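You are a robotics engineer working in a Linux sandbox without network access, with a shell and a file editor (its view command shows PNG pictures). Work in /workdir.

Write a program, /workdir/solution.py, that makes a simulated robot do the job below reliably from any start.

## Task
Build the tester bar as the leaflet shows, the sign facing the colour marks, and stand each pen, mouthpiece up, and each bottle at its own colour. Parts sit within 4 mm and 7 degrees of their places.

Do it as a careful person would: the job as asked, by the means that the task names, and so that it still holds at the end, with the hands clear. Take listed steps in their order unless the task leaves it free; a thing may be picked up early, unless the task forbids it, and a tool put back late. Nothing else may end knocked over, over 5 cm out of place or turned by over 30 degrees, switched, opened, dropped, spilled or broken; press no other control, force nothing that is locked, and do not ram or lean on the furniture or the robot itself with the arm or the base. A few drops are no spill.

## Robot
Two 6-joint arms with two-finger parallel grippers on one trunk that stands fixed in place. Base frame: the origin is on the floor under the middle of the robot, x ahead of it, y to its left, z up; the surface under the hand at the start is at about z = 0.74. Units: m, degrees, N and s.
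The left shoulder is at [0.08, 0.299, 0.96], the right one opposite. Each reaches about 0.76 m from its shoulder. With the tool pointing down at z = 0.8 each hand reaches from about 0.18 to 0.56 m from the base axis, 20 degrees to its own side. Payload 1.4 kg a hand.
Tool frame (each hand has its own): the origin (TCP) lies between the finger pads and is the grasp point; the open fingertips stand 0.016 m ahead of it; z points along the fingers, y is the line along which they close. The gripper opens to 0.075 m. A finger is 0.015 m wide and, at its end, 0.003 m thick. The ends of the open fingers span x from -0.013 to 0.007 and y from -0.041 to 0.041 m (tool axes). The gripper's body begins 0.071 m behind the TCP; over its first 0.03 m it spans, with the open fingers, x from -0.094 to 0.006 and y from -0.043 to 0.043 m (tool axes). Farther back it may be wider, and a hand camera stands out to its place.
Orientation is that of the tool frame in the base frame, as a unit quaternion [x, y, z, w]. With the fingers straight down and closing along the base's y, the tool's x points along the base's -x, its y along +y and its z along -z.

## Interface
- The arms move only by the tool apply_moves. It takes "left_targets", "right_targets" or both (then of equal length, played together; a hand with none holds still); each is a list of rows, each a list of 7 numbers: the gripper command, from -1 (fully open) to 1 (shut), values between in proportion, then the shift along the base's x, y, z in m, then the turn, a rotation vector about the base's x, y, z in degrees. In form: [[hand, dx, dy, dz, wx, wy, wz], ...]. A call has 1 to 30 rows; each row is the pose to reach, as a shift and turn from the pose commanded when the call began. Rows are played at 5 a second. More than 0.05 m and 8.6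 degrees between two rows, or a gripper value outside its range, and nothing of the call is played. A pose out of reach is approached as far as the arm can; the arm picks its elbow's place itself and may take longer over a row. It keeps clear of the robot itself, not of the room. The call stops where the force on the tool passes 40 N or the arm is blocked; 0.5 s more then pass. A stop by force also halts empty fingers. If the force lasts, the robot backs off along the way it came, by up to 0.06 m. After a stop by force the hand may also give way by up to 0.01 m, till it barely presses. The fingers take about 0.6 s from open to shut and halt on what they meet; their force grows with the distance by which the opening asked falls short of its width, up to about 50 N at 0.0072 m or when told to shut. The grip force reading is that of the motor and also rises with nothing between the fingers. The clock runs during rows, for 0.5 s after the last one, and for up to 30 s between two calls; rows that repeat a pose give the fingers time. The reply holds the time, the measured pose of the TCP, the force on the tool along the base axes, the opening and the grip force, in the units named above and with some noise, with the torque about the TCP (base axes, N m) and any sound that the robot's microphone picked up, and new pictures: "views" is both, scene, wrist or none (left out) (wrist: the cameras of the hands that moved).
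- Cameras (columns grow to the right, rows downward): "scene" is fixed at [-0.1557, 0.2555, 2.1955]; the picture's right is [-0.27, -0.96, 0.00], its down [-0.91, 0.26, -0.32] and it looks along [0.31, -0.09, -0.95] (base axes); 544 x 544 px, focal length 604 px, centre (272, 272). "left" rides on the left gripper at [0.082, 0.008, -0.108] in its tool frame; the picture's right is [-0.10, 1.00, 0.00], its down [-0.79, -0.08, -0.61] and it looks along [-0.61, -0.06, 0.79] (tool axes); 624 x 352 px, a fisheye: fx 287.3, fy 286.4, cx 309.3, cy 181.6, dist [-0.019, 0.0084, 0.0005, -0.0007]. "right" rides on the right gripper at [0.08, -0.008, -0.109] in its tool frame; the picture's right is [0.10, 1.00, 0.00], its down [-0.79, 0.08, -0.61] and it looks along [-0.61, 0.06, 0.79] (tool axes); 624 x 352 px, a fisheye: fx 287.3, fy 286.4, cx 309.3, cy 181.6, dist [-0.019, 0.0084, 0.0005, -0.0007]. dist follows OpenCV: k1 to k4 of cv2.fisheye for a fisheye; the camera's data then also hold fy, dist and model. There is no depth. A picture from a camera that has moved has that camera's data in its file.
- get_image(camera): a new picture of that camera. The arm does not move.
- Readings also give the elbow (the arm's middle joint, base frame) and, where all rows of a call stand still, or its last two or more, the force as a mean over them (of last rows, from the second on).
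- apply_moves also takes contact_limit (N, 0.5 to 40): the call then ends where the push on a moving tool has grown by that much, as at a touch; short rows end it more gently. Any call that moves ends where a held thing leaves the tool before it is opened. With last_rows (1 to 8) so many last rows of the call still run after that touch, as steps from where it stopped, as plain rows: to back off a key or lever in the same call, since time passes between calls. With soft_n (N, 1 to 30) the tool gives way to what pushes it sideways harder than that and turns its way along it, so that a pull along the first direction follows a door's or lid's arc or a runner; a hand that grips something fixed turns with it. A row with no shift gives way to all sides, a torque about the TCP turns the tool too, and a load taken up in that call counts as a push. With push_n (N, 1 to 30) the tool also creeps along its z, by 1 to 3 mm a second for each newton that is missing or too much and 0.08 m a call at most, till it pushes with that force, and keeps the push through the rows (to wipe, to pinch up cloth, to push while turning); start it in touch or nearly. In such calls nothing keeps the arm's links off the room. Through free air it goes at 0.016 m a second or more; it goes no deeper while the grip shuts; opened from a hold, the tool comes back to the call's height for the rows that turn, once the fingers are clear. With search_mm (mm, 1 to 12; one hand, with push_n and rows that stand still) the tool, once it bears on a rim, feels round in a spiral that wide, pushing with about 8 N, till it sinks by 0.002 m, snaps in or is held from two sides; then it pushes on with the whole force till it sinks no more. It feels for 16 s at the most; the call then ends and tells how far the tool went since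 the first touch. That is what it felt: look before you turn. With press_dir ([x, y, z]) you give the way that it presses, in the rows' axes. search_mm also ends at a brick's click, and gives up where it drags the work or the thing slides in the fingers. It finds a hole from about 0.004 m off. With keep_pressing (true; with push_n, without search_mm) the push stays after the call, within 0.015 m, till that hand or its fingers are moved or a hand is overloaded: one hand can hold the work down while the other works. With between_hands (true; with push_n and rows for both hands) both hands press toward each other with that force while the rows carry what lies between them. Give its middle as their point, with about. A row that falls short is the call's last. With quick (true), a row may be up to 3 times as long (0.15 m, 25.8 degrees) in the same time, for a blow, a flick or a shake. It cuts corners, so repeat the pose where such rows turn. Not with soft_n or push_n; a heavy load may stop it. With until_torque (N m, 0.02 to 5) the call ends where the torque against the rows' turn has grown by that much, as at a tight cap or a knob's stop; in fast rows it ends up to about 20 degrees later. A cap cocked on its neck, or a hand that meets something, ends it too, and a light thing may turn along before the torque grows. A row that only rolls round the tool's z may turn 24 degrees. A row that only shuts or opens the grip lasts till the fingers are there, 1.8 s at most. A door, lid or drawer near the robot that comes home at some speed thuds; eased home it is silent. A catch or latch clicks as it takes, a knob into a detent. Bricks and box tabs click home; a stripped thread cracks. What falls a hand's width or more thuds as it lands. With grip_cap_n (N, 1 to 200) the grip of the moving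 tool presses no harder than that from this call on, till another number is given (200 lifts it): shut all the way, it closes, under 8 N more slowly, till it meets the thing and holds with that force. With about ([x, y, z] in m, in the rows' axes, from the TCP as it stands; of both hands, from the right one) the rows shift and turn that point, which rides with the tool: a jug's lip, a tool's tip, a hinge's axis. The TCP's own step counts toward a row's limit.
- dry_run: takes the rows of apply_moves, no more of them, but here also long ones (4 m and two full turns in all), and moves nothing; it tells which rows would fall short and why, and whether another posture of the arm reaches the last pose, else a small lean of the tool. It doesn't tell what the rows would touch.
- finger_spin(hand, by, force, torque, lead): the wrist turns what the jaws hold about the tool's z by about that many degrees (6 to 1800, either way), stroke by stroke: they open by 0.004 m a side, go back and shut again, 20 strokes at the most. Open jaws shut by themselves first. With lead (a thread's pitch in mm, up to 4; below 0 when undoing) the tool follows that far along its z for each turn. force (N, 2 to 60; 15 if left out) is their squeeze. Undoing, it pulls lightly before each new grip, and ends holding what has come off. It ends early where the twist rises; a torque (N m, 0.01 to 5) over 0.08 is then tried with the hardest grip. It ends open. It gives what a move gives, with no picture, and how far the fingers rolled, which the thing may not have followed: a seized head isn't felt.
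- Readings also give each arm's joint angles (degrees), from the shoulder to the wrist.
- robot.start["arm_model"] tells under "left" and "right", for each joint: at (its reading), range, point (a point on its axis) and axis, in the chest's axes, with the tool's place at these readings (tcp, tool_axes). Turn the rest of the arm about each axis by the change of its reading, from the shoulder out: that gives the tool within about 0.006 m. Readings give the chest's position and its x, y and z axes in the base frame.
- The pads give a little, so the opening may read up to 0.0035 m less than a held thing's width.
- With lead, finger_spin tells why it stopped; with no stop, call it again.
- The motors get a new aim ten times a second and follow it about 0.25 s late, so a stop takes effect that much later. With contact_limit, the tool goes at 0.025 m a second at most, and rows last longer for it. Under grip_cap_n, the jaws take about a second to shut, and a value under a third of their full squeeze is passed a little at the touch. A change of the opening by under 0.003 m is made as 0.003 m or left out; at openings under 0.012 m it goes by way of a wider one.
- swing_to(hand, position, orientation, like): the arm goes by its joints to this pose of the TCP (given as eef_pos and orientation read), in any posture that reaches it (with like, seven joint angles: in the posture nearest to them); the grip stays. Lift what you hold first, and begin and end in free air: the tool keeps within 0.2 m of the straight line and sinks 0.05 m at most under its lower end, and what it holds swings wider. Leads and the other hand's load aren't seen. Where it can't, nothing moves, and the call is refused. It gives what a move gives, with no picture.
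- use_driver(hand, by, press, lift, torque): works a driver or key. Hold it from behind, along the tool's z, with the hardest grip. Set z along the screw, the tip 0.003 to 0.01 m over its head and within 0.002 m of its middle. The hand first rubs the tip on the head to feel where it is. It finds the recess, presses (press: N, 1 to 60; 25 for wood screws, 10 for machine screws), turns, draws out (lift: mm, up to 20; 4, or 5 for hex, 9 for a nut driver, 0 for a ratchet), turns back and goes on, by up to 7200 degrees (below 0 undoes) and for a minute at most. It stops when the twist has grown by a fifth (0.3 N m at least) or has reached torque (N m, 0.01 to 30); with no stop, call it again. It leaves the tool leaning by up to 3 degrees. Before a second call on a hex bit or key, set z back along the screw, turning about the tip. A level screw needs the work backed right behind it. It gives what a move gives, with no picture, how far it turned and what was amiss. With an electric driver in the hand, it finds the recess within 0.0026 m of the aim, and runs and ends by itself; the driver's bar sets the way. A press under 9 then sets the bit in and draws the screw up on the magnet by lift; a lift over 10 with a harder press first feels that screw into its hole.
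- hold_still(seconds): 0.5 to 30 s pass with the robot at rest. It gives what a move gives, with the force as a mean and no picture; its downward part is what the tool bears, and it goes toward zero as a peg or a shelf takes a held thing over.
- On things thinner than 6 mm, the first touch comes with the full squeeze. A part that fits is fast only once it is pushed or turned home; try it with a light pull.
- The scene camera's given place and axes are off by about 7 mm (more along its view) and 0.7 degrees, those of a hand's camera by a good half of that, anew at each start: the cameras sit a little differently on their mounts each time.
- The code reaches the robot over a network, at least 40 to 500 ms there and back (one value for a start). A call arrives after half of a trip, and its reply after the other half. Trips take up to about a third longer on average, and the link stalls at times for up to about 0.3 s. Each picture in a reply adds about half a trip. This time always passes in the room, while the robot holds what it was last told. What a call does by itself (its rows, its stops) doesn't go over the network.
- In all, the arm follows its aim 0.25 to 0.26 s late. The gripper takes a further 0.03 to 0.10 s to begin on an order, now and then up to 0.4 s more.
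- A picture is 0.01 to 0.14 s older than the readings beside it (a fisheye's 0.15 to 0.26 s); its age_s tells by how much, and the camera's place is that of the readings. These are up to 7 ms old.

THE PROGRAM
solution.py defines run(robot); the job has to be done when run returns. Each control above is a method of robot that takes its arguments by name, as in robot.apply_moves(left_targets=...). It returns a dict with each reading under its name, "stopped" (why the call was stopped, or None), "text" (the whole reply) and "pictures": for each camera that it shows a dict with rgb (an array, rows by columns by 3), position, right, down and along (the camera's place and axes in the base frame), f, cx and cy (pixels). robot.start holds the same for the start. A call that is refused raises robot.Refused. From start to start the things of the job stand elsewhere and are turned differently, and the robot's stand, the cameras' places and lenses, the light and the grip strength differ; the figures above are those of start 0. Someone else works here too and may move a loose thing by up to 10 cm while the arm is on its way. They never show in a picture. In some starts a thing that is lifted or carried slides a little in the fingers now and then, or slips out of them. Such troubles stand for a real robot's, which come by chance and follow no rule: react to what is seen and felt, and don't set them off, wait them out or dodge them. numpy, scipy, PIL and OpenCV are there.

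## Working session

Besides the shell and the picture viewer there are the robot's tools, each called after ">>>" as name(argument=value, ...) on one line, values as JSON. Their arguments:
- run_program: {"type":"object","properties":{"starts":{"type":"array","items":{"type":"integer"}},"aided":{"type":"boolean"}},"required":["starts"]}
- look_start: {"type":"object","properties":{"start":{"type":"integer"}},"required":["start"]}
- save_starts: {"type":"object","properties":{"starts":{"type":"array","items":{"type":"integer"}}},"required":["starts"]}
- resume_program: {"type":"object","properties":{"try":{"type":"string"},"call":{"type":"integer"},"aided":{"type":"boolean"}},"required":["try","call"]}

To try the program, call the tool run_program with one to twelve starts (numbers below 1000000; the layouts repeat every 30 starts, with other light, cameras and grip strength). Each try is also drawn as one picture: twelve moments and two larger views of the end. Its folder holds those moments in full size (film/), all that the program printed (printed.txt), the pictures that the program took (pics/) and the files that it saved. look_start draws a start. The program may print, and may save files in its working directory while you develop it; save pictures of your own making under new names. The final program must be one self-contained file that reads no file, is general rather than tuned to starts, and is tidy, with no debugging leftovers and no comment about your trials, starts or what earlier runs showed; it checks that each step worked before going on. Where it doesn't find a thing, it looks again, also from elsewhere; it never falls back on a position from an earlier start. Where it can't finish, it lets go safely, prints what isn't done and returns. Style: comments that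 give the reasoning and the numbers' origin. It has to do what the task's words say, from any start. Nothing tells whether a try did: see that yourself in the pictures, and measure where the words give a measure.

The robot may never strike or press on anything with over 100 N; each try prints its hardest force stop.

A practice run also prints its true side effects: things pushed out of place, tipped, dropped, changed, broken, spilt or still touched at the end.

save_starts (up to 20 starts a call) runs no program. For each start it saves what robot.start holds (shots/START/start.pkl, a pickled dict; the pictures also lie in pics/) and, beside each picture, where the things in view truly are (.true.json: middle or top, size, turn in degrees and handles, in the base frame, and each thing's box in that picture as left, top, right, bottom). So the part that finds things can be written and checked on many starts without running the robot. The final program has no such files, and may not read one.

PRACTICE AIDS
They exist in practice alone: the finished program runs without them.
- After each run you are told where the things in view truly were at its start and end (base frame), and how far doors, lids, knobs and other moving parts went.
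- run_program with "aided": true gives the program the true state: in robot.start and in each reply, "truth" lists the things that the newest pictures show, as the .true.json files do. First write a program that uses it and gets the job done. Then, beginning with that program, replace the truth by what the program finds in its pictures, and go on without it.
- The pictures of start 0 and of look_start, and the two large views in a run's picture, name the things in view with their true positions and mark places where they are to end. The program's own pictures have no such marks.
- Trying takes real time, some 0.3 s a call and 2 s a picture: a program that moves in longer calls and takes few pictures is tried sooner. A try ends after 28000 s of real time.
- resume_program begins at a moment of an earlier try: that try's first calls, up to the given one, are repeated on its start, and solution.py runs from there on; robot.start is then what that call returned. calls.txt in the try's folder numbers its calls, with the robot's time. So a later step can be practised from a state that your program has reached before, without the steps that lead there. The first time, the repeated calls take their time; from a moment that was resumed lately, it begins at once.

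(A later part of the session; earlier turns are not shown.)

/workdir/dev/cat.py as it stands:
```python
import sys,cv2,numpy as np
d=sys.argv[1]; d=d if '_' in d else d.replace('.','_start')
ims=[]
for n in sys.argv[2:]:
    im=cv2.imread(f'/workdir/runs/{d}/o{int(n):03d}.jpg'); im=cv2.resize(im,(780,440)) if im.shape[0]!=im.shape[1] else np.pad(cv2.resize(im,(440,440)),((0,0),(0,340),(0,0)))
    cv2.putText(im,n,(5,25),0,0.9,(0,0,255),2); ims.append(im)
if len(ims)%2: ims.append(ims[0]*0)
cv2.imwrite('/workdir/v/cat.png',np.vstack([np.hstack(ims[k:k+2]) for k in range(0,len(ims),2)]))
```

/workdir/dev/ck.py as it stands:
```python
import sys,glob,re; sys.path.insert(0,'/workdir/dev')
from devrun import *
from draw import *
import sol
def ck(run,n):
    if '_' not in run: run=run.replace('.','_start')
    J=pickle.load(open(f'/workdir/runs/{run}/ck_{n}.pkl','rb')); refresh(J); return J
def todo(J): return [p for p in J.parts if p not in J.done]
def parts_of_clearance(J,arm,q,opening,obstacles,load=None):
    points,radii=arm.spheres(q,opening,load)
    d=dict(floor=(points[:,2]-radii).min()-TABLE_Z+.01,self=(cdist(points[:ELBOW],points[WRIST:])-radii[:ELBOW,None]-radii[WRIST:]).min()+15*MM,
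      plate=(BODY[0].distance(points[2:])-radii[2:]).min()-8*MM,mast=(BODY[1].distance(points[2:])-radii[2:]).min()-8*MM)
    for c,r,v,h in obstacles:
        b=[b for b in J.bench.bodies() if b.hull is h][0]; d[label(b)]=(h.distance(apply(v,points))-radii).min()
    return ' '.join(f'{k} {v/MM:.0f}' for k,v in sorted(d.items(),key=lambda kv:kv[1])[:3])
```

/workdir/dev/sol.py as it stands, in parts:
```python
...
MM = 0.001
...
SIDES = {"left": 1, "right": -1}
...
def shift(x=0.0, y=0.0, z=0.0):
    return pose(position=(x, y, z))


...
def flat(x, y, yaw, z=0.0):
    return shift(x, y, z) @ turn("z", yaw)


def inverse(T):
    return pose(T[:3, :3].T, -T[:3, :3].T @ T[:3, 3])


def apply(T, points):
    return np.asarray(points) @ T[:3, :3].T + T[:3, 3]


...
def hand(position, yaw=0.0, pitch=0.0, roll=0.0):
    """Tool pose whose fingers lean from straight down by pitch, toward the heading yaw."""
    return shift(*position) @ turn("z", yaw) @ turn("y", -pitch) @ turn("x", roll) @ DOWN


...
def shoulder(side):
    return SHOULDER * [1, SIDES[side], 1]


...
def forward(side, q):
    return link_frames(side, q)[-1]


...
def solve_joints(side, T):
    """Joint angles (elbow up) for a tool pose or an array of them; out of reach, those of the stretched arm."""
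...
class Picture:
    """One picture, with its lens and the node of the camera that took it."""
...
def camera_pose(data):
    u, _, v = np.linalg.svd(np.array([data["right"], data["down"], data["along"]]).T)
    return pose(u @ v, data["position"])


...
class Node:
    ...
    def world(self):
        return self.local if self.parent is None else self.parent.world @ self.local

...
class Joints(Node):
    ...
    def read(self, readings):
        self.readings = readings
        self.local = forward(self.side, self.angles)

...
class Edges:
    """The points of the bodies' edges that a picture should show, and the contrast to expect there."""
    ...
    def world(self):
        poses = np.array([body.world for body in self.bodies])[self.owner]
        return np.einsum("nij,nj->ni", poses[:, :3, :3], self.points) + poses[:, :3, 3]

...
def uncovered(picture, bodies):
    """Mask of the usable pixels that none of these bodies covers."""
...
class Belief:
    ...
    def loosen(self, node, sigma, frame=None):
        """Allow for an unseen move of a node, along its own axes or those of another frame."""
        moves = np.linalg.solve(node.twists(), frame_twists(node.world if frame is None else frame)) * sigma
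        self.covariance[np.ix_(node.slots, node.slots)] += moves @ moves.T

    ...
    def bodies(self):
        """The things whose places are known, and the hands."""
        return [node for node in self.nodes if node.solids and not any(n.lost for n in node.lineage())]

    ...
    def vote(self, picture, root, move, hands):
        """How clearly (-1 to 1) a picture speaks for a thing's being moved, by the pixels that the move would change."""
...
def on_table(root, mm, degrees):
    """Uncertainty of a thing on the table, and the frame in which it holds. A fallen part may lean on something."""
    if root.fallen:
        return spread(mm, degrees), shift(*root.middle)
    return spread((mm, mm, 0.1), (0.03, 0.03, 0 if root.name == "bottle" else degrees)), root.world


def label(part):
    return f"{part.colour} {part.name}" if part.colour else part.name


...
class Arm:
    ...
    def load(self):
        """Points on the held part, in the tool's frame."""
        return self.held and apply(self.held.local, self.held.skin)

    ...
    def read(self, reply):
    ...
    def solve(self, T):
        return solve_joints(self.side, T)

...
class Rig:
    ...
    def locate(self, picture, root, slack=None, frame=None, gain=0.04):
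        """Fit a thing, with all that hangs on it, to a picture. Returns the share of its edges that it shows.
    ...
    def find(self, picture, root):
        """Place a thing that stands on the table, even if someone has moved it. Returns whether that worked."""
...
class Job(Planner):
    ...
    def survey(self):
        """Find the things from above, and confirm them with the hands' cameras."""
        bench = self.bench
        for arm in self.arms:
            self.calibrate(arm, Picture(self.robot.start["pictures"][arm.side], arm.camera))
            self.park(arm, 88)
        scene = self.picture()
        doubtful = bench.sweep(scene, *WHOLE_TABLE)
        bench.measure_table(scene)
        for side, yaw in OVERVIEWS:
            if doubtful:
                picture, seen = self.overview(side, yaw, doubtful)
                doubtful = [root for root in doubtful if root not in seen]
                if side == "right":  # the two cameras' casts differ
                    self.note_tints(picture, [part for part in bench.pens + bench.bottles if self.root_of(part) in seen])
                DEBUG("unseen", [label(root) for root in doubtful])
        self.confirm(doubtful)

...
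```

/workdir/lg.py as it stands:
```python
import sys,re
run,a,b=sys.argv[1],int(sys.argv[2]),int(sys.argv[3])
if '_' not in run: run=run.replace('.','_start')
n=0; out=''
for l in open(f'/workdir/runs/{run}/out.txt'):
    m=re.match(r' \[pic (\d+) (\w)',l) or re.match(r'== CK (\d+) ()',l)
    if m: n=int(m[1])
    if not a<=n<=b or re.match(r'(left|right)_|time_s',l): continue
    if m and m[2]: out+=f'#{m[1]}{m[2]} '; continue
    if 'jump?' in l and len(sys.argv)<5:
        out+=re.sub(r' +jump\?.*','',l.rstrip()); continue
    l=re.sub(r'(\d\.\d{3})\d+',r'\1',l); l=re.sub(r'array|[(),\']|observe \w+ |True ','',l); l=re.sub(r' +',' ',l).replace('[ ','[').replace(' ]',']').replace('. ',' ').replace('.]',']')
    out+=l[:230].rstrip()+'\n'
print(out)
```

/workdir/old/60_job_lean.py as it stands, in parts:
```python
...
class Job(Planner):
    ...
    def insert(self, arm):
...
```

View /workdir/v/a.png

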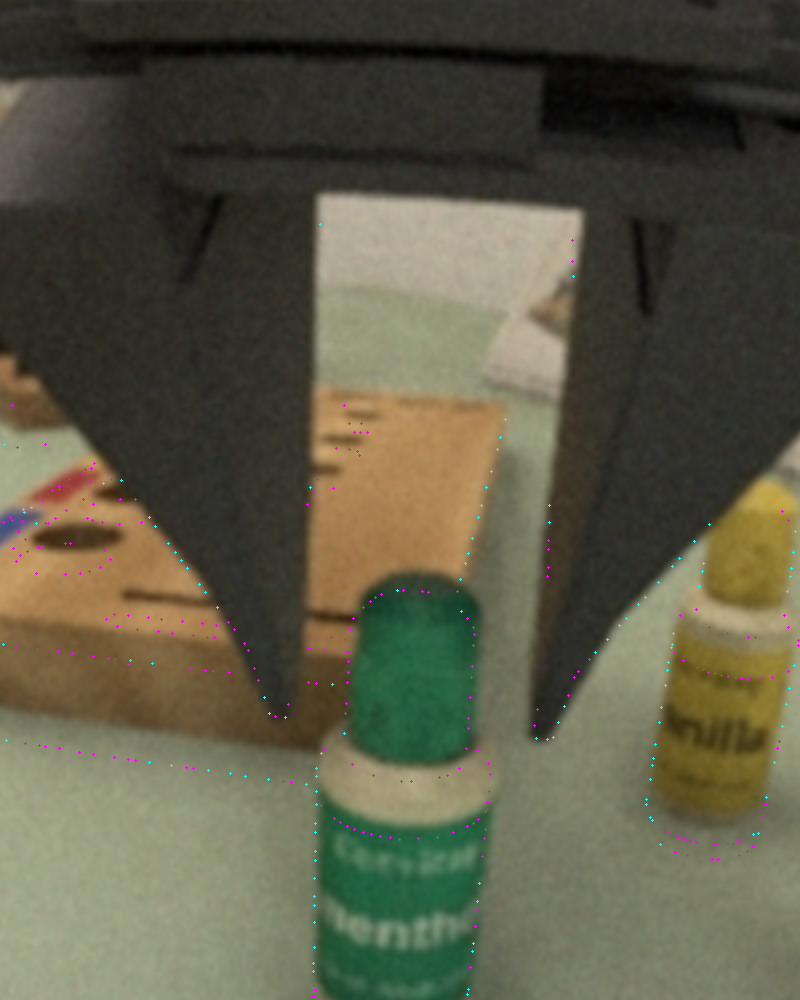

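```bash
cd /workdir && python3 lg.py 024.54 625 680 | cut -c1-160; echo; python3 lg.py 024.49 560 720 | cut -c1-130 | head -60; ls runs/024_start54/o6[3-6]*
```

```text
#625r obs base 0.93 [0.89] [-1.6 -1.6 12.3] [0.1 -0] 0.4 T [-2 -1 13] 2
#627r obs base 0.93 [0.92] [-1.5 -0.6 13.3] [0.1 -0.1] 0.4 T [-2 0 14] 2
 creep 10 [[1.9 4.6 2.2]]
#634l #635r obs base 0.93 [0.8 0.9] [0.2 0.5 13.4] [0.2 -0.2] 0.2 T [0 1 14] 2
 creep 10 [[1.3 2.2 2.0]]
 press 10 [[-0.7 -0.8 -6.5]]
 push [[-1.3 -0.2 -0.8]]
#640l #641r obs base 0.93 [0.86] [0.1 -0.1 0.2] [0.3 0] 0.1 T [0 1 1] 2
#644l placed 0.82 [0.5 -0.2 0.3] [0.9 -0.9] 0.1 T [0 0 0] 0
== CK 644 next brown bottle cpu 287
plan brown bottle 1.575 right 1 1 0
 way 5 miss 4 [pic 646 right t=1201]
approach False 0.03 0.0 0.0
#648r  way 35 miss 1 [pic 650 right t=1208]
 way 35 miss 3 [pic 652 right t=1212]
 way 35 miss 1 [pic 655 right t=1221]
the brown bottle is not where it was
== CK 656 next brown bottle cpu 292
#659s brown 0.65; way 35 miss 2 [pic 661 left t=1268]
 way 29 miss 2 [pic 663 left t=1276]
 way 35 miss 1 [pic 665 left t=1284]
 way 35 miss 2 [pic 667 right t=1294]
brown 0.87; way 35 miss 3 [pic 669 right t=1328]
== CK 669 next brown bottle cpu 485
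plan brown bottle 2.264 right 2 25 0
 way 8 miss 3 [pic 671 right t=1332]
approach 0.99 0.001 0.008
#673r approach 0.98 0.001 0.011
width 0.013
 way 6 miss 2 [pic 680 left t=1357]


#566l #567r obs base 0.92 [0.65 0.79] [0.4 -1.4 12.7] [0.1 0.3] -0.2 T [1 1 11] 6
#569r obs base 0.93 [0.77] [0.4 -0.6 14.2] [0.1 0.2] -0.1 T [0 1 13] 6
 creep 10 [[1.3 3.2 1.2]]
 press 10 [[0.8 2.8 0.0]]
#575l #576r obs base 0.93 [0.81 0.76] [-0.2 -0.1 13.4] [-0.1 -0.1] -0.1 T [0 2 12] 6
#578r obs base 0.93 [0.79] [-0.2 -0.5 13.4] [-0.1 0.3] -0.0 T [0 1 12] 6
#580r obs base 0.93 [0.82] [-0.1 -0.5 13.8] [-0.2 0.4] -0.1 T [0 1 13] 6
 creep 10 [[1.3 1.2 0.5]]
 press 10 [[0.0 1.2 -0.3]]
#592l #593r obs base 0.92 [0.85 0.84] [0.6 3.4 12.8] [0 -8.7] -0.0 T [0 1 12] 6
#597r obs base 0.93 [0.71] [0.6 -0.2 12.6] [0.1 0.2] -0.1 T [1 3 12] 3
#602r obs base 0.92 [0.71] [-1.9 1.3 14] [-0.1 0.1] 0.1 T [-2 5 14] 3
 creep 10 [[0.6 2.4 0.8]]
 press 10 [[-0.6 2.9 0.3]]
#614l #615r obs base 0.94 [0.76 0.67] [-2.3 -5.5 15.2] [-0.1 8.6] 0.3 T [-2 1 13] 3
#619r obs base 0.92 [0.73] [-1 -2 14.1] [-0 0] 0.1 T [-1 0 13] 6
#622r obs base 0.94 [0.72] [0.1 -2.2 14.1] [0 0.2] -0.0 T [0 0 13] 6
 creep 10 [[0.1 -0.3 0.9]]
 press 10 [[-0.9 -0.2 0.2]]
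#632l #633r obs base 0.92 [0.75 0.8] [1.9 6.7 12.8] [0.3 -8.3] 0.0 T [2 5 13] 6
#638r obs base 0.92 [0.72] [2.8 2.3 13.3] [-0.5 0.3] 0.0 T [3 4 13] 3
#644r obs base 0.93 [0.76] [1.6 1 13.1] [-0.5 0.5] 0.2 T [2 3 13] 3
 creep 10 [[2.6 2.1 -0.2]]
 press 10 [[3.2 2.3 -0.7]]
#653l #654r obs base 0.93 [0.72 0.68] [-2.4 -5.6 15.1] [-0.2 8.3] 0.0 T [-2 2 13] 3
#656r obs base 0.94 [0.81] [-3.8 5.3 11.2] [0.2 -7.6] 0.2 T [-4 2 12] 6
#660r obs base 0.93 [0.82] [-2.8 -0.9 14.2] [0.1 0.2] -0.1 T [-3 0 15] 2
 creep 10 [[-1.8 1.8 -0.5]]
 press 10 [[-3.1 1.7 -1.2]]
#668l #669r obs base 0.93 [0.52 0.82] [0.68 0.82] [1.2 -0.6 14.3] [0.1 0.6] -0.6 T [1 1 15] 3
#677r obs base 0.94 [0.78] [3.5 -1.4 13.8] [0 0] -0.0 T [4 0 15] 2
#684r obs base 0.93 [0.78] [3.1 -1.1 14.7] [0.1 -0.5] 0.2 T [4 0 15] 2
 creep 10 [[2.3 -1.6 -1.0]]
 press 10 [[2.2 -2.1 -1.4]]
#694l #695r obs base 0.93 [0.59 0.81] [-0.7 2.7 14.7] [0 -0.2] 0.8 T [0 4 15] 2
 creep 10 [[0.9 3.5 -0.4]]
 press 10 [[-0.3 3.6 -0.8]]
the yellow bottle does not go in
== CK 701 next yellow bottle cpu 332
plan yellow bottle 1.420 right 1 0 0
 way 8 miss 1 [pic 704 left t=1323]
#705r obs base 0.94 [0.66 0.71] [-0.7 -13.8 38] [0.1 0.2] 0.4 T [0 -12 39] 2
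#709l #710r obs base 0.93 [0.56 0.82] [-0.3 0.7 12.7] [0.2 -0.2] 0.2 T [0 2 13] 2
 creep 10 [[-0.2 -0.2 -2.7]]
 press 10 [[-1.8 0.1 -4.4]]
 push [[0.0 0.3 0.1]]
#715l #716r obs base 0.93 [0.86] [0.8 0.5 0.4] [0 0.4] 0.0 T [1 2 1] 2
#719l placed 0.69 [0.9 0.2 0.5] [1.3 -0.1] -0.1 T [1 1 0] 0
== CK 719 next green bottle cpu 342
plan green bottle 2.037 right 1 8 0
 way 9 miss 3 [pic 721 right t=1353]
approach 0.79 0.000 0.031

runs/024_start54/o634.jpg
runs/024_start54/o635.jpg
runs/024_start54/o640.jpg
runs/024_start54/o641.jpg
runs/024_start54/o644.jpg
runs/024_start54/o646.jpg
runs/024_start54/o648.jpg
runs/024_start54/o650.jpg
runs/024_start54/o652.jpg
runs/024_start54/o655.jpg
runs/024_start54/o659.jpg
runs/024_start54/o661.jpg
runs/024_start54/o663.jpg
runs/024_start54/o665.jpg
runs/024_start54/o667.jpg
runs/024_start54/o669.jpg
```

```bash
cd /workdir && python3 dev/cat.py 024.54 646 650 659 661 667 669; cp v/cat.png v/cat2.png; python3 dev/cat.py 024.49 575 576 592 593; python3 lg.py 024.49 535 566 | cut -c1-130
```

```text
#540l #541r obs base 0.92 [0.73 0.71] [-0.3 -5.3 16.6] [0.2 8] -0.2 T [0 1 15] 2
#547r obs base 0.93 [0.79] [-0.2 -0.8 13.6] [0.2 0.3] 0.2 T [0 1 12] 6
 creep 10 [[1.2 1.4 1.3]]
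 press 10 [[0.2 1.3 0.2]]
#556l #557r obs base 0.92 [0.61 0.73] [1 -0 13.6] [0.1 0.8] 0.1 T [1 2 12] 6
 creep 10 [[1.5 1.8 1.2]]
 press 10 [[1.6 1.1 0.2]]
#566l 
```

View /workdir/v/cat2.png

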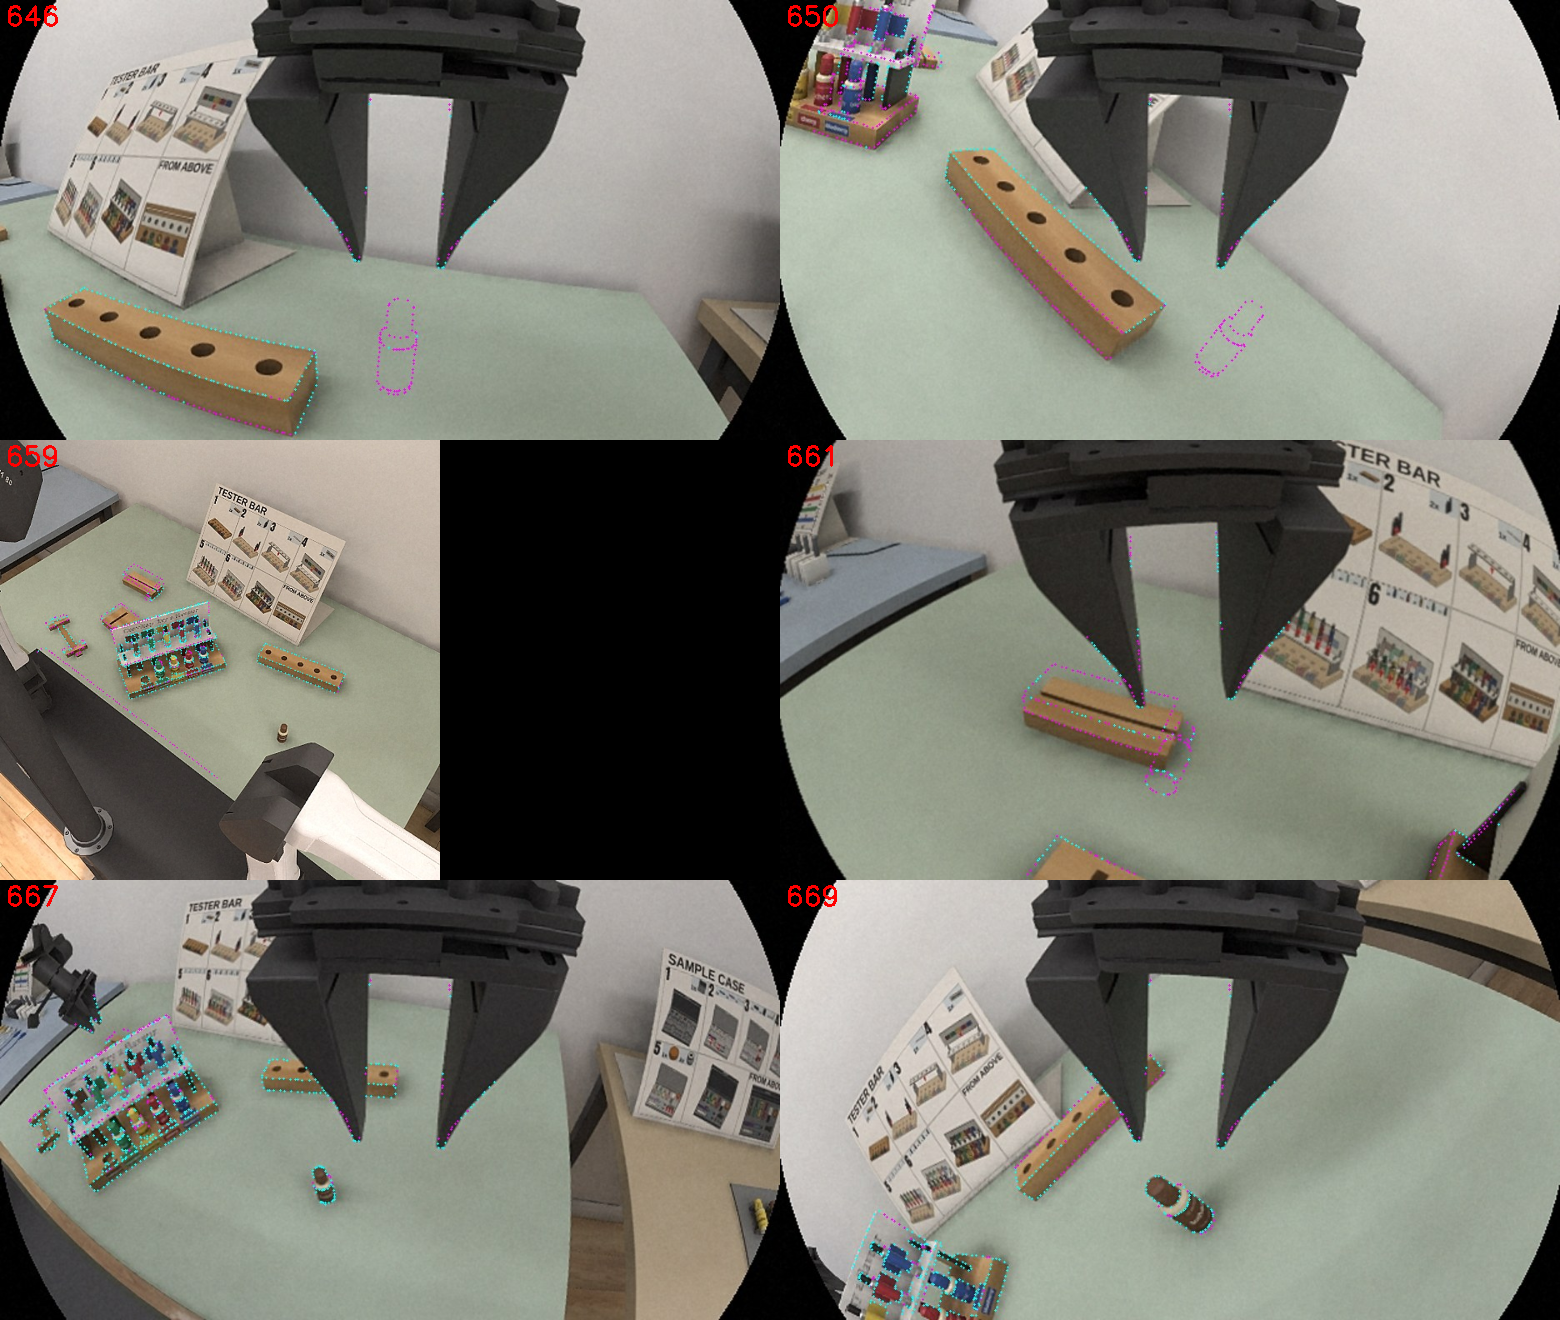

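View /workdir/v/cat.png

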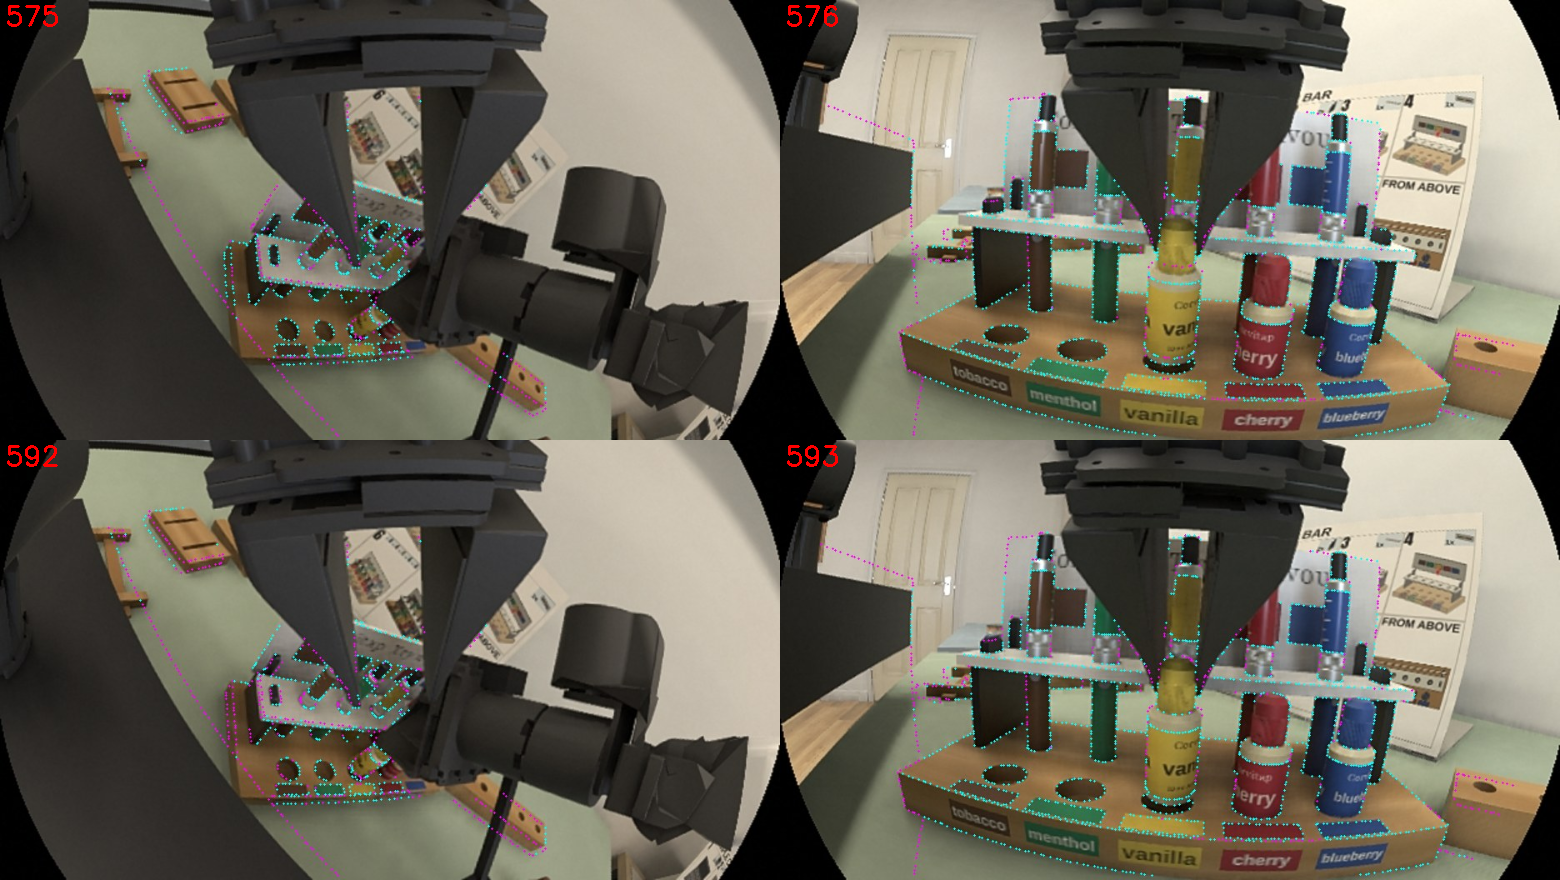

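```bash
cd /workdir && python3 lg.py 024.54 0 30 x | cut -c1-260; python3 - <<'E'
import sys; sys.path.insert(0,'/workdir/dev')
from ck import *
for n in sorted(int(re.findall(r'ck_(\d+)',f)[0]) for f in glob.glob('runs/024_start54/ck_*'))[:6]:
    J=ck('024.54',n); print(n,[(b.colour,b.world[:2,3].round(3)) for b in J.bench.bottles])
E
ls runs/024_start54/o0[0-2]*
```

```text
calibrate left [0.91 0.76] [3.9 0.9 6.9 -0.1 0.3 0.1]
calibrate right [0.61 0.91] [1.7 2.3 1.4 -0.3 0.2 0.2]
#3s leaflet 0.52; base 0.84; panel block 0.9; shelf rest 0.69; sign block 0.86; pen block 0.8; yellow 0.88; blue 0.84; green 0.84; red 0.3; brown 0.55; way 35 miss 4calibrate right [0.88 0.87] [1.6 2.4 2.1 -0.1 0.2 0.1]
#5r unseen [brown bottle]
 way 35 miss 2 [pic 7 right t=57]
unseen [brown bottle]
 way 35 miss 5 [pic 9 left t=61]
unseen [brown bottle]
 way 35 miss 1 [pic 11 left t=65]
unseen [brown bottle]
 way 26 miss 3 [pic 13 right t=69]
 moved? brown bottle 0.39 0.68 0.062 0.033
== CK 13 next side panel cpu 83
#16s red 0.31; way 35 miss 2 [pic 18 right t=98]
red 0.84; way 20 miss 2 [pic 20 right t=106]
== CK 20 next side panel cpu 99
 way 24 miss 3 [pic 22 right t=110]
 way 27 miss 3 [pic 24 right t=114]
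 way 24 miss 1 [pic 26 right t=119]
 way 16 miss 3 [pic 28 right t=122]
 way 15 miss 4 [pic 30 right t=127]
 way 2 miss 2 [pic 33 right t=138]
 moved? brown bottle 0.0 0.83 0.130 0.009
 way 18 miss 2 [pic 35 right t=146]
[green 685 red 813 blue 957 brown 192 yellow 191]
[brown 151 green 216 yellow 231 red 463 blue 272]

13 [('brown', array([ 0.717, -0.103])), ('green', array([0.381, 0.07 ])), ('yellow', array([0.4  , 0.006])), ('red', array([0.403, 0.107])), ('blue', array([ 0.281, -0.067]))]
20 [('brown', array([ 0.715, -0.107])), ('green', array([0.38 , 0.066])), ('yellow', array([0.399, 0.003])), ('red', array([ 0.234, -0.139])), ('blue', array([ 0.281, -0.07 ]))]
35 [('brown', array([ 0.653, -0.221])), ('green', array([0.379, 0.067])), ('yellow', array([0.398, 0.003])), ('red', array([ 0.232, -0.14 ])), ('blue', array([ 0.279, -0.069]))]
54 [('brown', array([ 0.654, -0.225])), ('green', array([0.382, 0.064])), ('yellow', array([0.4  , 0.001])), ('red', array([ 0.234, -0.141])), ('blue', array([ 0.281, -0.07 ]))]
81 [('brown', array([ 0.653, -0.218])), ('green', array([0.38 , 0.067])), ('yellow', array([0.399, 0.004])), ('red', array([ 0.233, -0.14 ])), ('blue', array([ 0.28 , -0.068]))]
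107 [('brown', array([ 0.653, -0.214])), ('green', array([0.379, 0.069])), ('yellow', array([0.399, 0.006])), ('red', array([ 0.233, -0.138])), ('blue', array([ 0.28 , -0.067]))]
runs/024_start54/o003.jpg
runs/024_start54/o005.jpg
runs/024_start54/o007.jpg
runs/024_start54/o009.jpg
runs/024_start54/o011.jpg
runs/024_start54/o013.jpg
runs/024_start54/o016.jpg
runs/024_start54/o018.jpg
runs/024_start54/o020.jpg
runs/024_start54/o022.jpg
runs/024_start54/o024.jpg
runs/024_start54/o026.jpg
runs/024_start54/o028.jpg
```

```bash
cd /workdir && python3 dev/cat.py 024.54 3 5 13 16 33 35
```

```text
(no output)
```

View /workdir/v/cat.png

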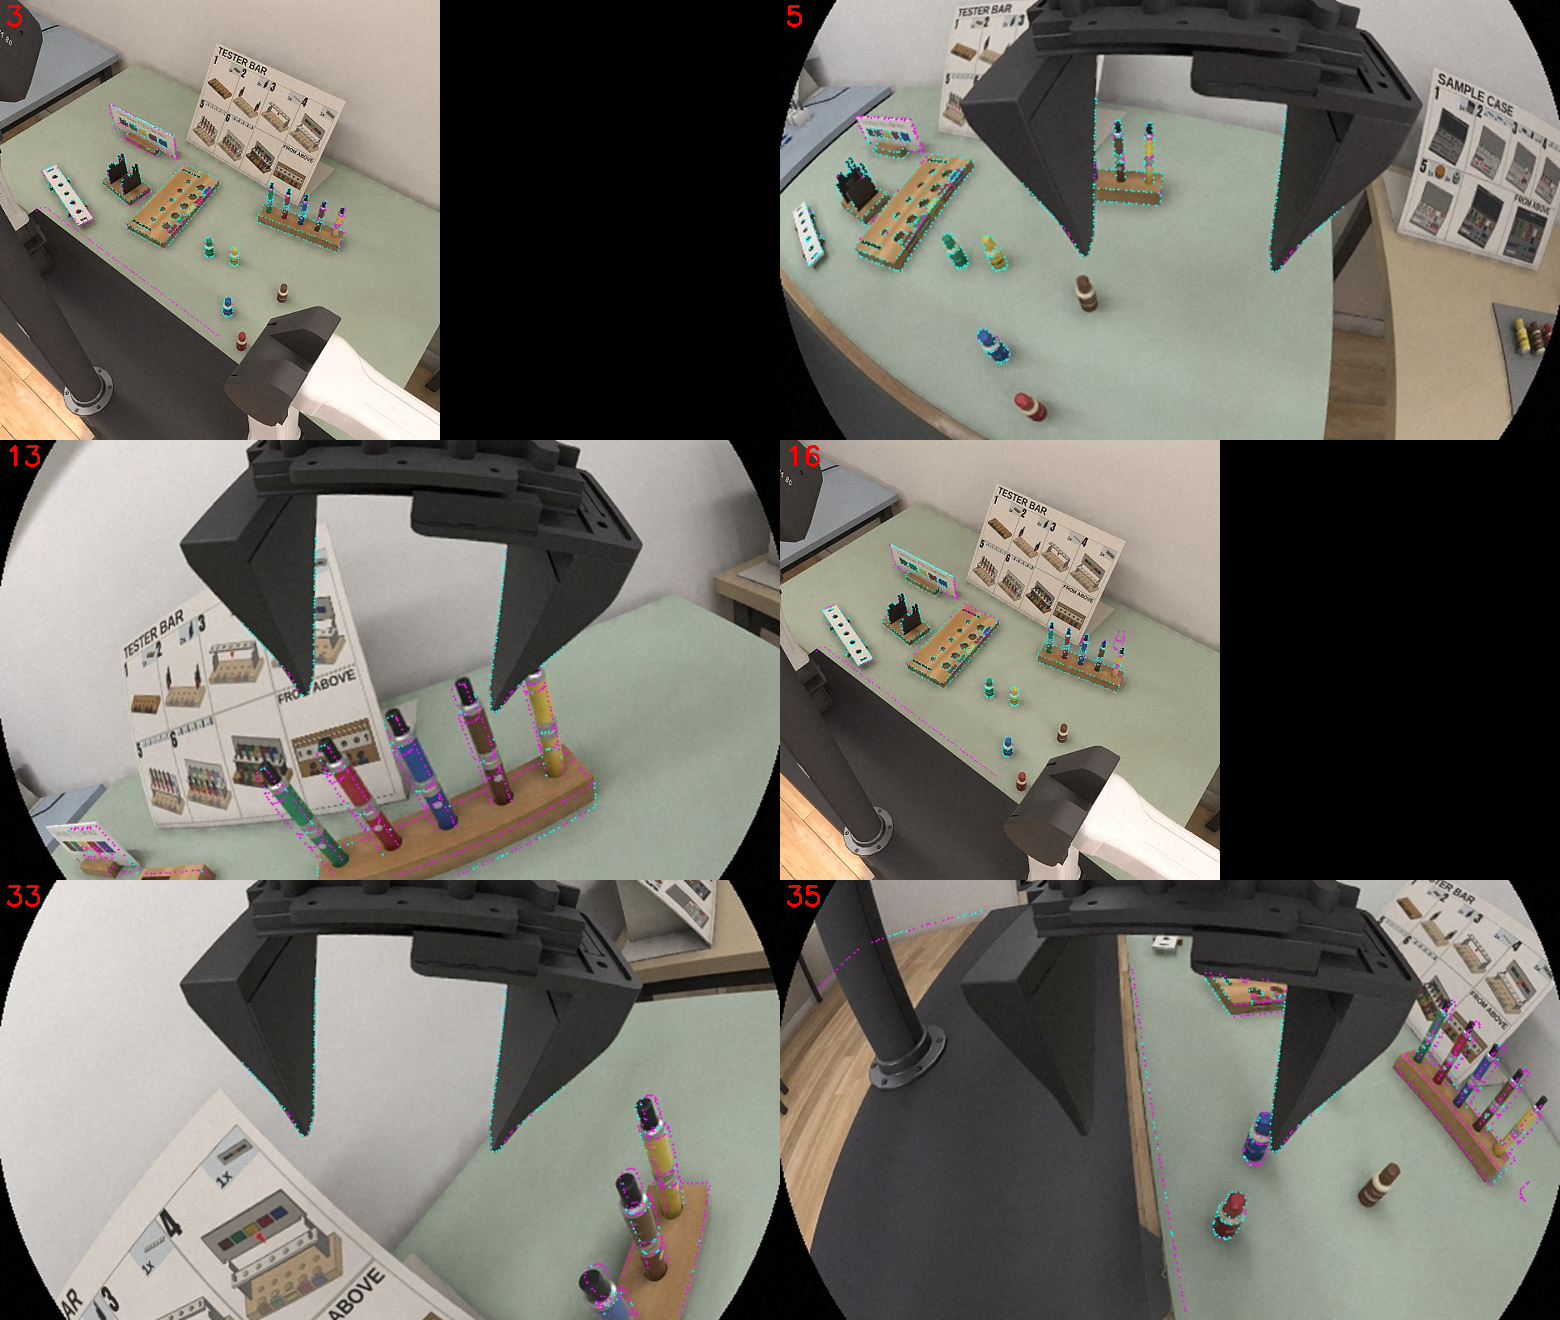

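```bash
cd /workdir && ls runs/024_start54/pics | head -8; cat > /tmp/a.py <<'E'
import sys; sys.path.insert(0,'/workdir/dev')
from ck import *
J=ck('024.54',13); B=J.bench
f=sorted(glob.glob('/workdir/runs/024_start54/pics/*_scene.png'))[1]; print(f)
d=json.load(open(f[:-3]+'json')); d['rgb']=cv2.imread(f)[...,::-1].copy()
for arm in J.arms:
    yaw = SIDES[arm.side] * 88
    q = arm.solve(hand(apply(flat(*shoulder(arm.side)[:2], yaw), (0.24, 0, 1.02)), yaw, 10))
    arm.read({arm.side+'_eef_pos':forward(arm.side,q)[:3,3],arm.side+'_grip_width':.075,arm.side+'_joint angles':np.insert(q,2,0)})
p=Picture(d,J.overhead)
m=uncovered(p,B.bodies())
im=(d['rgb'][...,::-1]*(0.5+0.5*m[...,None])).astype('u1')
cv2.imwrite('/workdir/v/a.png',cv2.resize(im,None,fx=1.7,fy=1.7))
print(d['position'])
E
OMP_NUM_THREADS=1 python3 /tmp/a.py
```

```text
000_left.json
000_left.png
000_right.json
000_right.png
000_scene.json
000_scene.png
005_scene.json
005_scene.png
/workdir/runs/024_start54/pics/005_scene.png
[-0.1147, -0.3582, 1.6888]
```

View /workdir/v/a.png

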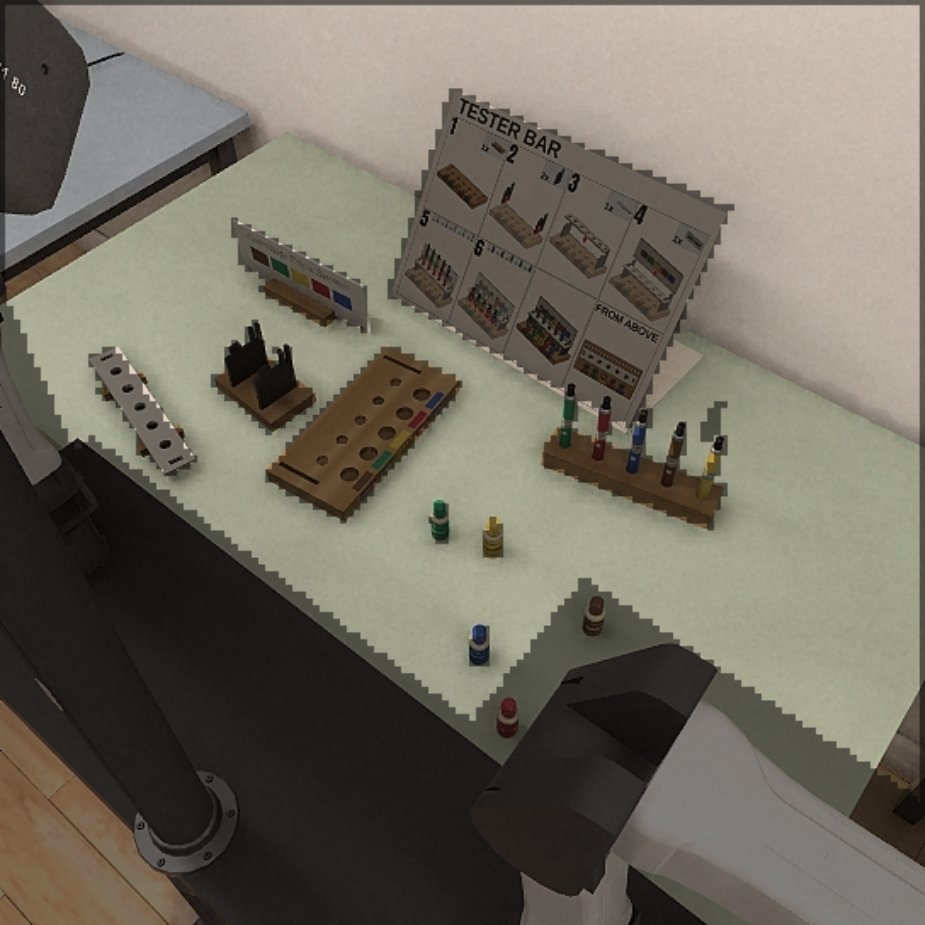

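```bash
cd /workdir && cat >> dev/ck.py <<'E'
def pics_of(run):
    """call number -> file of the picture taken by that call"""
    if '_' not in run: run=run.replace('.','_start')
    calls=[int(l.split()[0]) for l in open(f'/workdir/runs/{run}/calls.txt') if 'get_image' in l]
    files=sorted(f for f in glob.glob(f'/workdir/runs/{run}/pics/*.png') if '/000_' not in f)
    files.sort(key=lambda f:int(f.split('/')[-1].split('_')[0]))
    assert len(calls)==len(files),(len(calls),len(files))
    return dict(zip(calls,files))
def load_pic(J,f,width=None):
    """the picture, with its arm put where it was then"""
    d=json.load(open(f[:-3]+'json')); d['rgb']=cv2.imread(f)[...,::-1].copy(); side=f.split('_')[-1][:-4]
    if side=='scene': return Picture(d,J.overhead)
    arm=J.arms[list(SIDES).index(side)]
    run=f[:f.index('/pics/')]; d0=json.load(open(run+f'/pics/000_{side}.json'))
    mount={'left':None}
    T=camera_pose(d)@inverse(nominal_mount(side,d0)); q=solve_joints(side,T)
    arm.read({side+'_eef_pos':T[:3,3],side+'_grip_width':arm.width if width is None else width,side+'_joint angles':np.insert(q,2,0)})
    return Picture(d,arm.camera)
_S=pickle.load(open('/workdir/shots/0/start.pkl','rb'))
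def nominal_mount(side,d0=None):
    T=forward(side,np.delete(_S[side+'_joint angles'],2)); return inverse(T)@camera_pose(_S['pictures'][side])
E
cat > /tmp/a.py <<'E'
import sys; sys.path.insert(0,'/workdir/dev')
from ck import *
sol.DEBUG=lambda *a,**k:None
def stats(J,p,b):
    moves = [shift(*8 * MM * np.array(way) @ b.world[:3, :3]) for way in ((1, 0, 0), (-1, 0, 0), (0, 1, 0), (0, -1, 0))]
    n=len(Edges(p,J.bench.bodies(),[b]).owner); n0=len(Edges(p,[b],[b]).owner)
    return '%s share %.2f n %d/%d vote %.2f'%(b.colour,J.shares[None],n,n0,np.mean([J.bench.vote(p,b,m,J.hands) for m in moves]))
P=pics_of('024.54')
for c,n in ((13,13),(35,33)):
    J=ck('024.54',c); p=load_pic(J,P[n]); b=[b for b in J.bench.bottles if b.colour=='brown'][0]
    J.bench.loosen(b,*on_table(b,2,0)); J.locate(p,b); print('FALSE',stats(J,p,b))
for s in range(44,56):
    run=f'024.{s}'; P=pics_of(run); txt=open(f'/workdir/runs/024_start{s}/out.txt').read()
    cks=[(int(a),b) for a,b in re.findall(r'== CK (\d+) next (.*?) cpu',txt)]
    J=ck(run,cks[0][0]); p=load_pic(J,P[5]); out=[]
    for b in J.bench.bottles:
        if not b.lost and J.find(p,b): out.append(stats(J,p,b))
    print(s,'overview',' | '.join(out)); out=[]
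    for c,name in cks:
        if 'bottle' in name:
            J=ck(run,c); b=[b for b in J.bench.bottles if label(b)==name][0]; n=min(k for k in P if k>c)
            if b.parent is J.bench.table and not b.lost:
                p=load_pic(J,P[n],.03)
                if J.find(p,b): out.append(stats(J,p,b))
    print(s,'approach',' | '.join(out),flush=True)
E
OMP_NUM_THREADS=1 timeout 550 python3 /tmp/a.py | sed 's/share //g'
```

```text
FALSE brown 0.00 n 0/49 vote 0.22
FALSE brown 0.77 n 17/62 vote -0.25
44 overview brown 0.92 n 45/45 vote -0.79 | yellow 0.91 n 37/37 vote -0.81 | red 0.99 n 38/38 vote -0.78 | blue 0.96 n 40/40 vote -0.72
44 approach blue 0.96 n 91/91 vote -0.86 | red 0.88 n 82/82 vote -0.87 | yellow 0.84 n 92/92 vote -0.92 | green 0.97 n 80/80 vote -0.85 | brown 0.96 n 88/88 vote -0.87
45 overview brown 0.87 n 45/45 vote -0.54 | green 0.99 n 32/32 vote -0.69 | red 0.96 n 38/38 vote -0.58 | blue 1.00 n 37/37 vote -0.83
45 approach blue 0.96 n 78/89 vote -0.88 | red 0.97 n 81/81 vote -0.93 | yellow 0.93 n 90/90 vote -0.93 | green 0.95 n 85/85 vote -0.87 | brown 0.97 n 86/86 vote -0.86
46 overview brown 1.00 n 41/41 vote -0.65 | green 0.91 n 37/37 vote -0.84 | yellow 0.86 n 30/30 vote -0.76 | red 0.90 n 36/36 vote -0.84 | blue 0.93 n 37/37 vote -0.78
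46 approach blue 0.96 n 92/92 vote -0.89 | red 0.97 n 85/85 vote -0.92 | yellow 0.89 n 82/82 vote -0.90 | green 0.97 n 83/83 vote -0.86 | brown 0.97 n 94/94 vote -0.89
47 overview brown 0.89 n 45/45 vote -0.36 | green 0.92 n 36/36 vote -0.41 | red 0.93 n 42/42 vote -0.70 | blue 0.89 n 9/35 vote -0.36
47 approach blue 0.96 n 92/92 vote -0.86 | red 0.96 n 92/92 vote -0.85 | yellow 0.94 n 92/92 vote -0.92 | green 0.97 n 85/85 vote -0.86 | brown 0.98 n 92/92 vote -0.76
48 overview brown 0.98 n 21/21 vote -0.81 | green 0.99 n 40/40 vote -0.60 | yellow 0.88 n 40/40 vote -0.76 | blue 1.00 n 41/41 vote -0.84
48 approach blue 0.93 n 88/88 vote -0.87 | red 0.64 n 84/84 vote -0.78 | yellow 0.94 n 84/84 vote -0.93 | green 0.96 n 86/86 vote -0.87 | brown 0.94 n 85/85 vote -0.86
49 overview brown 0.97 n 44/44 vote -0.70 | green 0.98 n 23/23 vote -0.65 | yellow 0.96 n 36/36 vote -0.83 | red 0.97 n 45/45 vote -0.77 | blue 0.94 n 27/27 vote -0.81
49 approach blue 0.97 n 85/85 vote -0.88 | red 0.97 n 89/89 vote -0.91 | yellow 0.93 n 91/91 vote -0.91 | green 0.76 n 90/90 vote -0.80 | brown 0.96 n 87/87 vote -0.90
50 overview brown 0.96 n 45/45 vote -0.67 | green 0.90 n 38/38 vote -0.84 | yellow 0.99 n 27/35 vote -0.76 | red 0.96 n 44/44 vote -0.80 | blue 0.96 n 35/38 vote -0.75
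50 approach blue 0.96 n 80/92 vote -0.91 | red 0.95 n 91/91 vote -0.88 | yellow 0.92 n 91/91 vote -0.93 | green 0.93 n 93/93 vote -0.81 | brown 0.96 n 92/92 vote -0.89
51 overview brown 0.94 n 39/39 vote -0.84 | green 0.88 n 37/37 vote -0.52 | yellow 0.93 n 33/33 vote -0.80 | red 0.96 n 42/42 vote -0.57 | blue 0.96 n 36/36 vote -0.78
51 approach blue 0.94 n 83/83 vote -0.87 | red 0.97 n 83/83 vote -0.88 | green 0.95 n 80/80 vote -0.80 | brown 0.94 n 83/83 vote -0.89
52 overview brown 0.98 n 44/44 vote -0.79 | green 0.97 n 38/38 vote -0.78 | yellow 0.96 n 39/39 vote -0.90 | red 0.96 n 43/43 vote -0.80 | blue 0.94 n 45/45 vote -0.77
52 approach blue 0.98 n 89/89 vote -0.88 | red 0.97 n 86/86 vote -0.89 | yellow 0.96 n 93/93 vote -0.93 | green 0.97 n 85/85 vote -0.90 | brown 0.97 n 85/85 vote -0.89
53 overview brown 0.96 n 42/42 vote -0.63 | green 1.00 n 33/33 vote -0.84 | yellow 0.99 n 35/35 vote -0.78 | red 0.99 n 37/37 vote -0.70 | blue 0.99 n 36/38 vote -0.82
53 approach blue 0.96 n 91/91 vote -0.90 | red 0.97 n 82/82 vote -0.93 | yellow 0.95 n 84/84 vote -0.86 | green 0.98 n 80/80 vote -0.85 | brown 0.98 n 86/86 vote -0.91
54 overview brown 0.62 n 0/33 vote 0.39 | green 1.00 n 32/32 vote -0.87 | yellow 1.00 n 36/36 vote -0.88 | blue 0.93 n 36/36 vote -0.86
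54 approach blue 0.98 n 86/86 vote -0.87 | red 0.81 n 92/92 vote -0.90 | yellow 0.94 n 93/93 vote -0.92 | green 0.95 n 87/87 vote -0.83 | brown 0.99 n 87/87 vote -0.92
55 overview brown 0.95 n 42/42 vote -0.67 | green 0.89 n 36/36 vote -0.77 | red 0.96 n 38/38 vote -0.66 | blue 0.96 n 35/36 vote -0.79
55 approach blue 0.95 n 74/93 vote -0.89 | red 0.96 n 85/85 vote -0.90 | yellow 0.93 n 94/94 vote -0.93 | green 0.97 n 82/82 vote -0.85 | brown 0.93 n 89/89 vote -0.91
```

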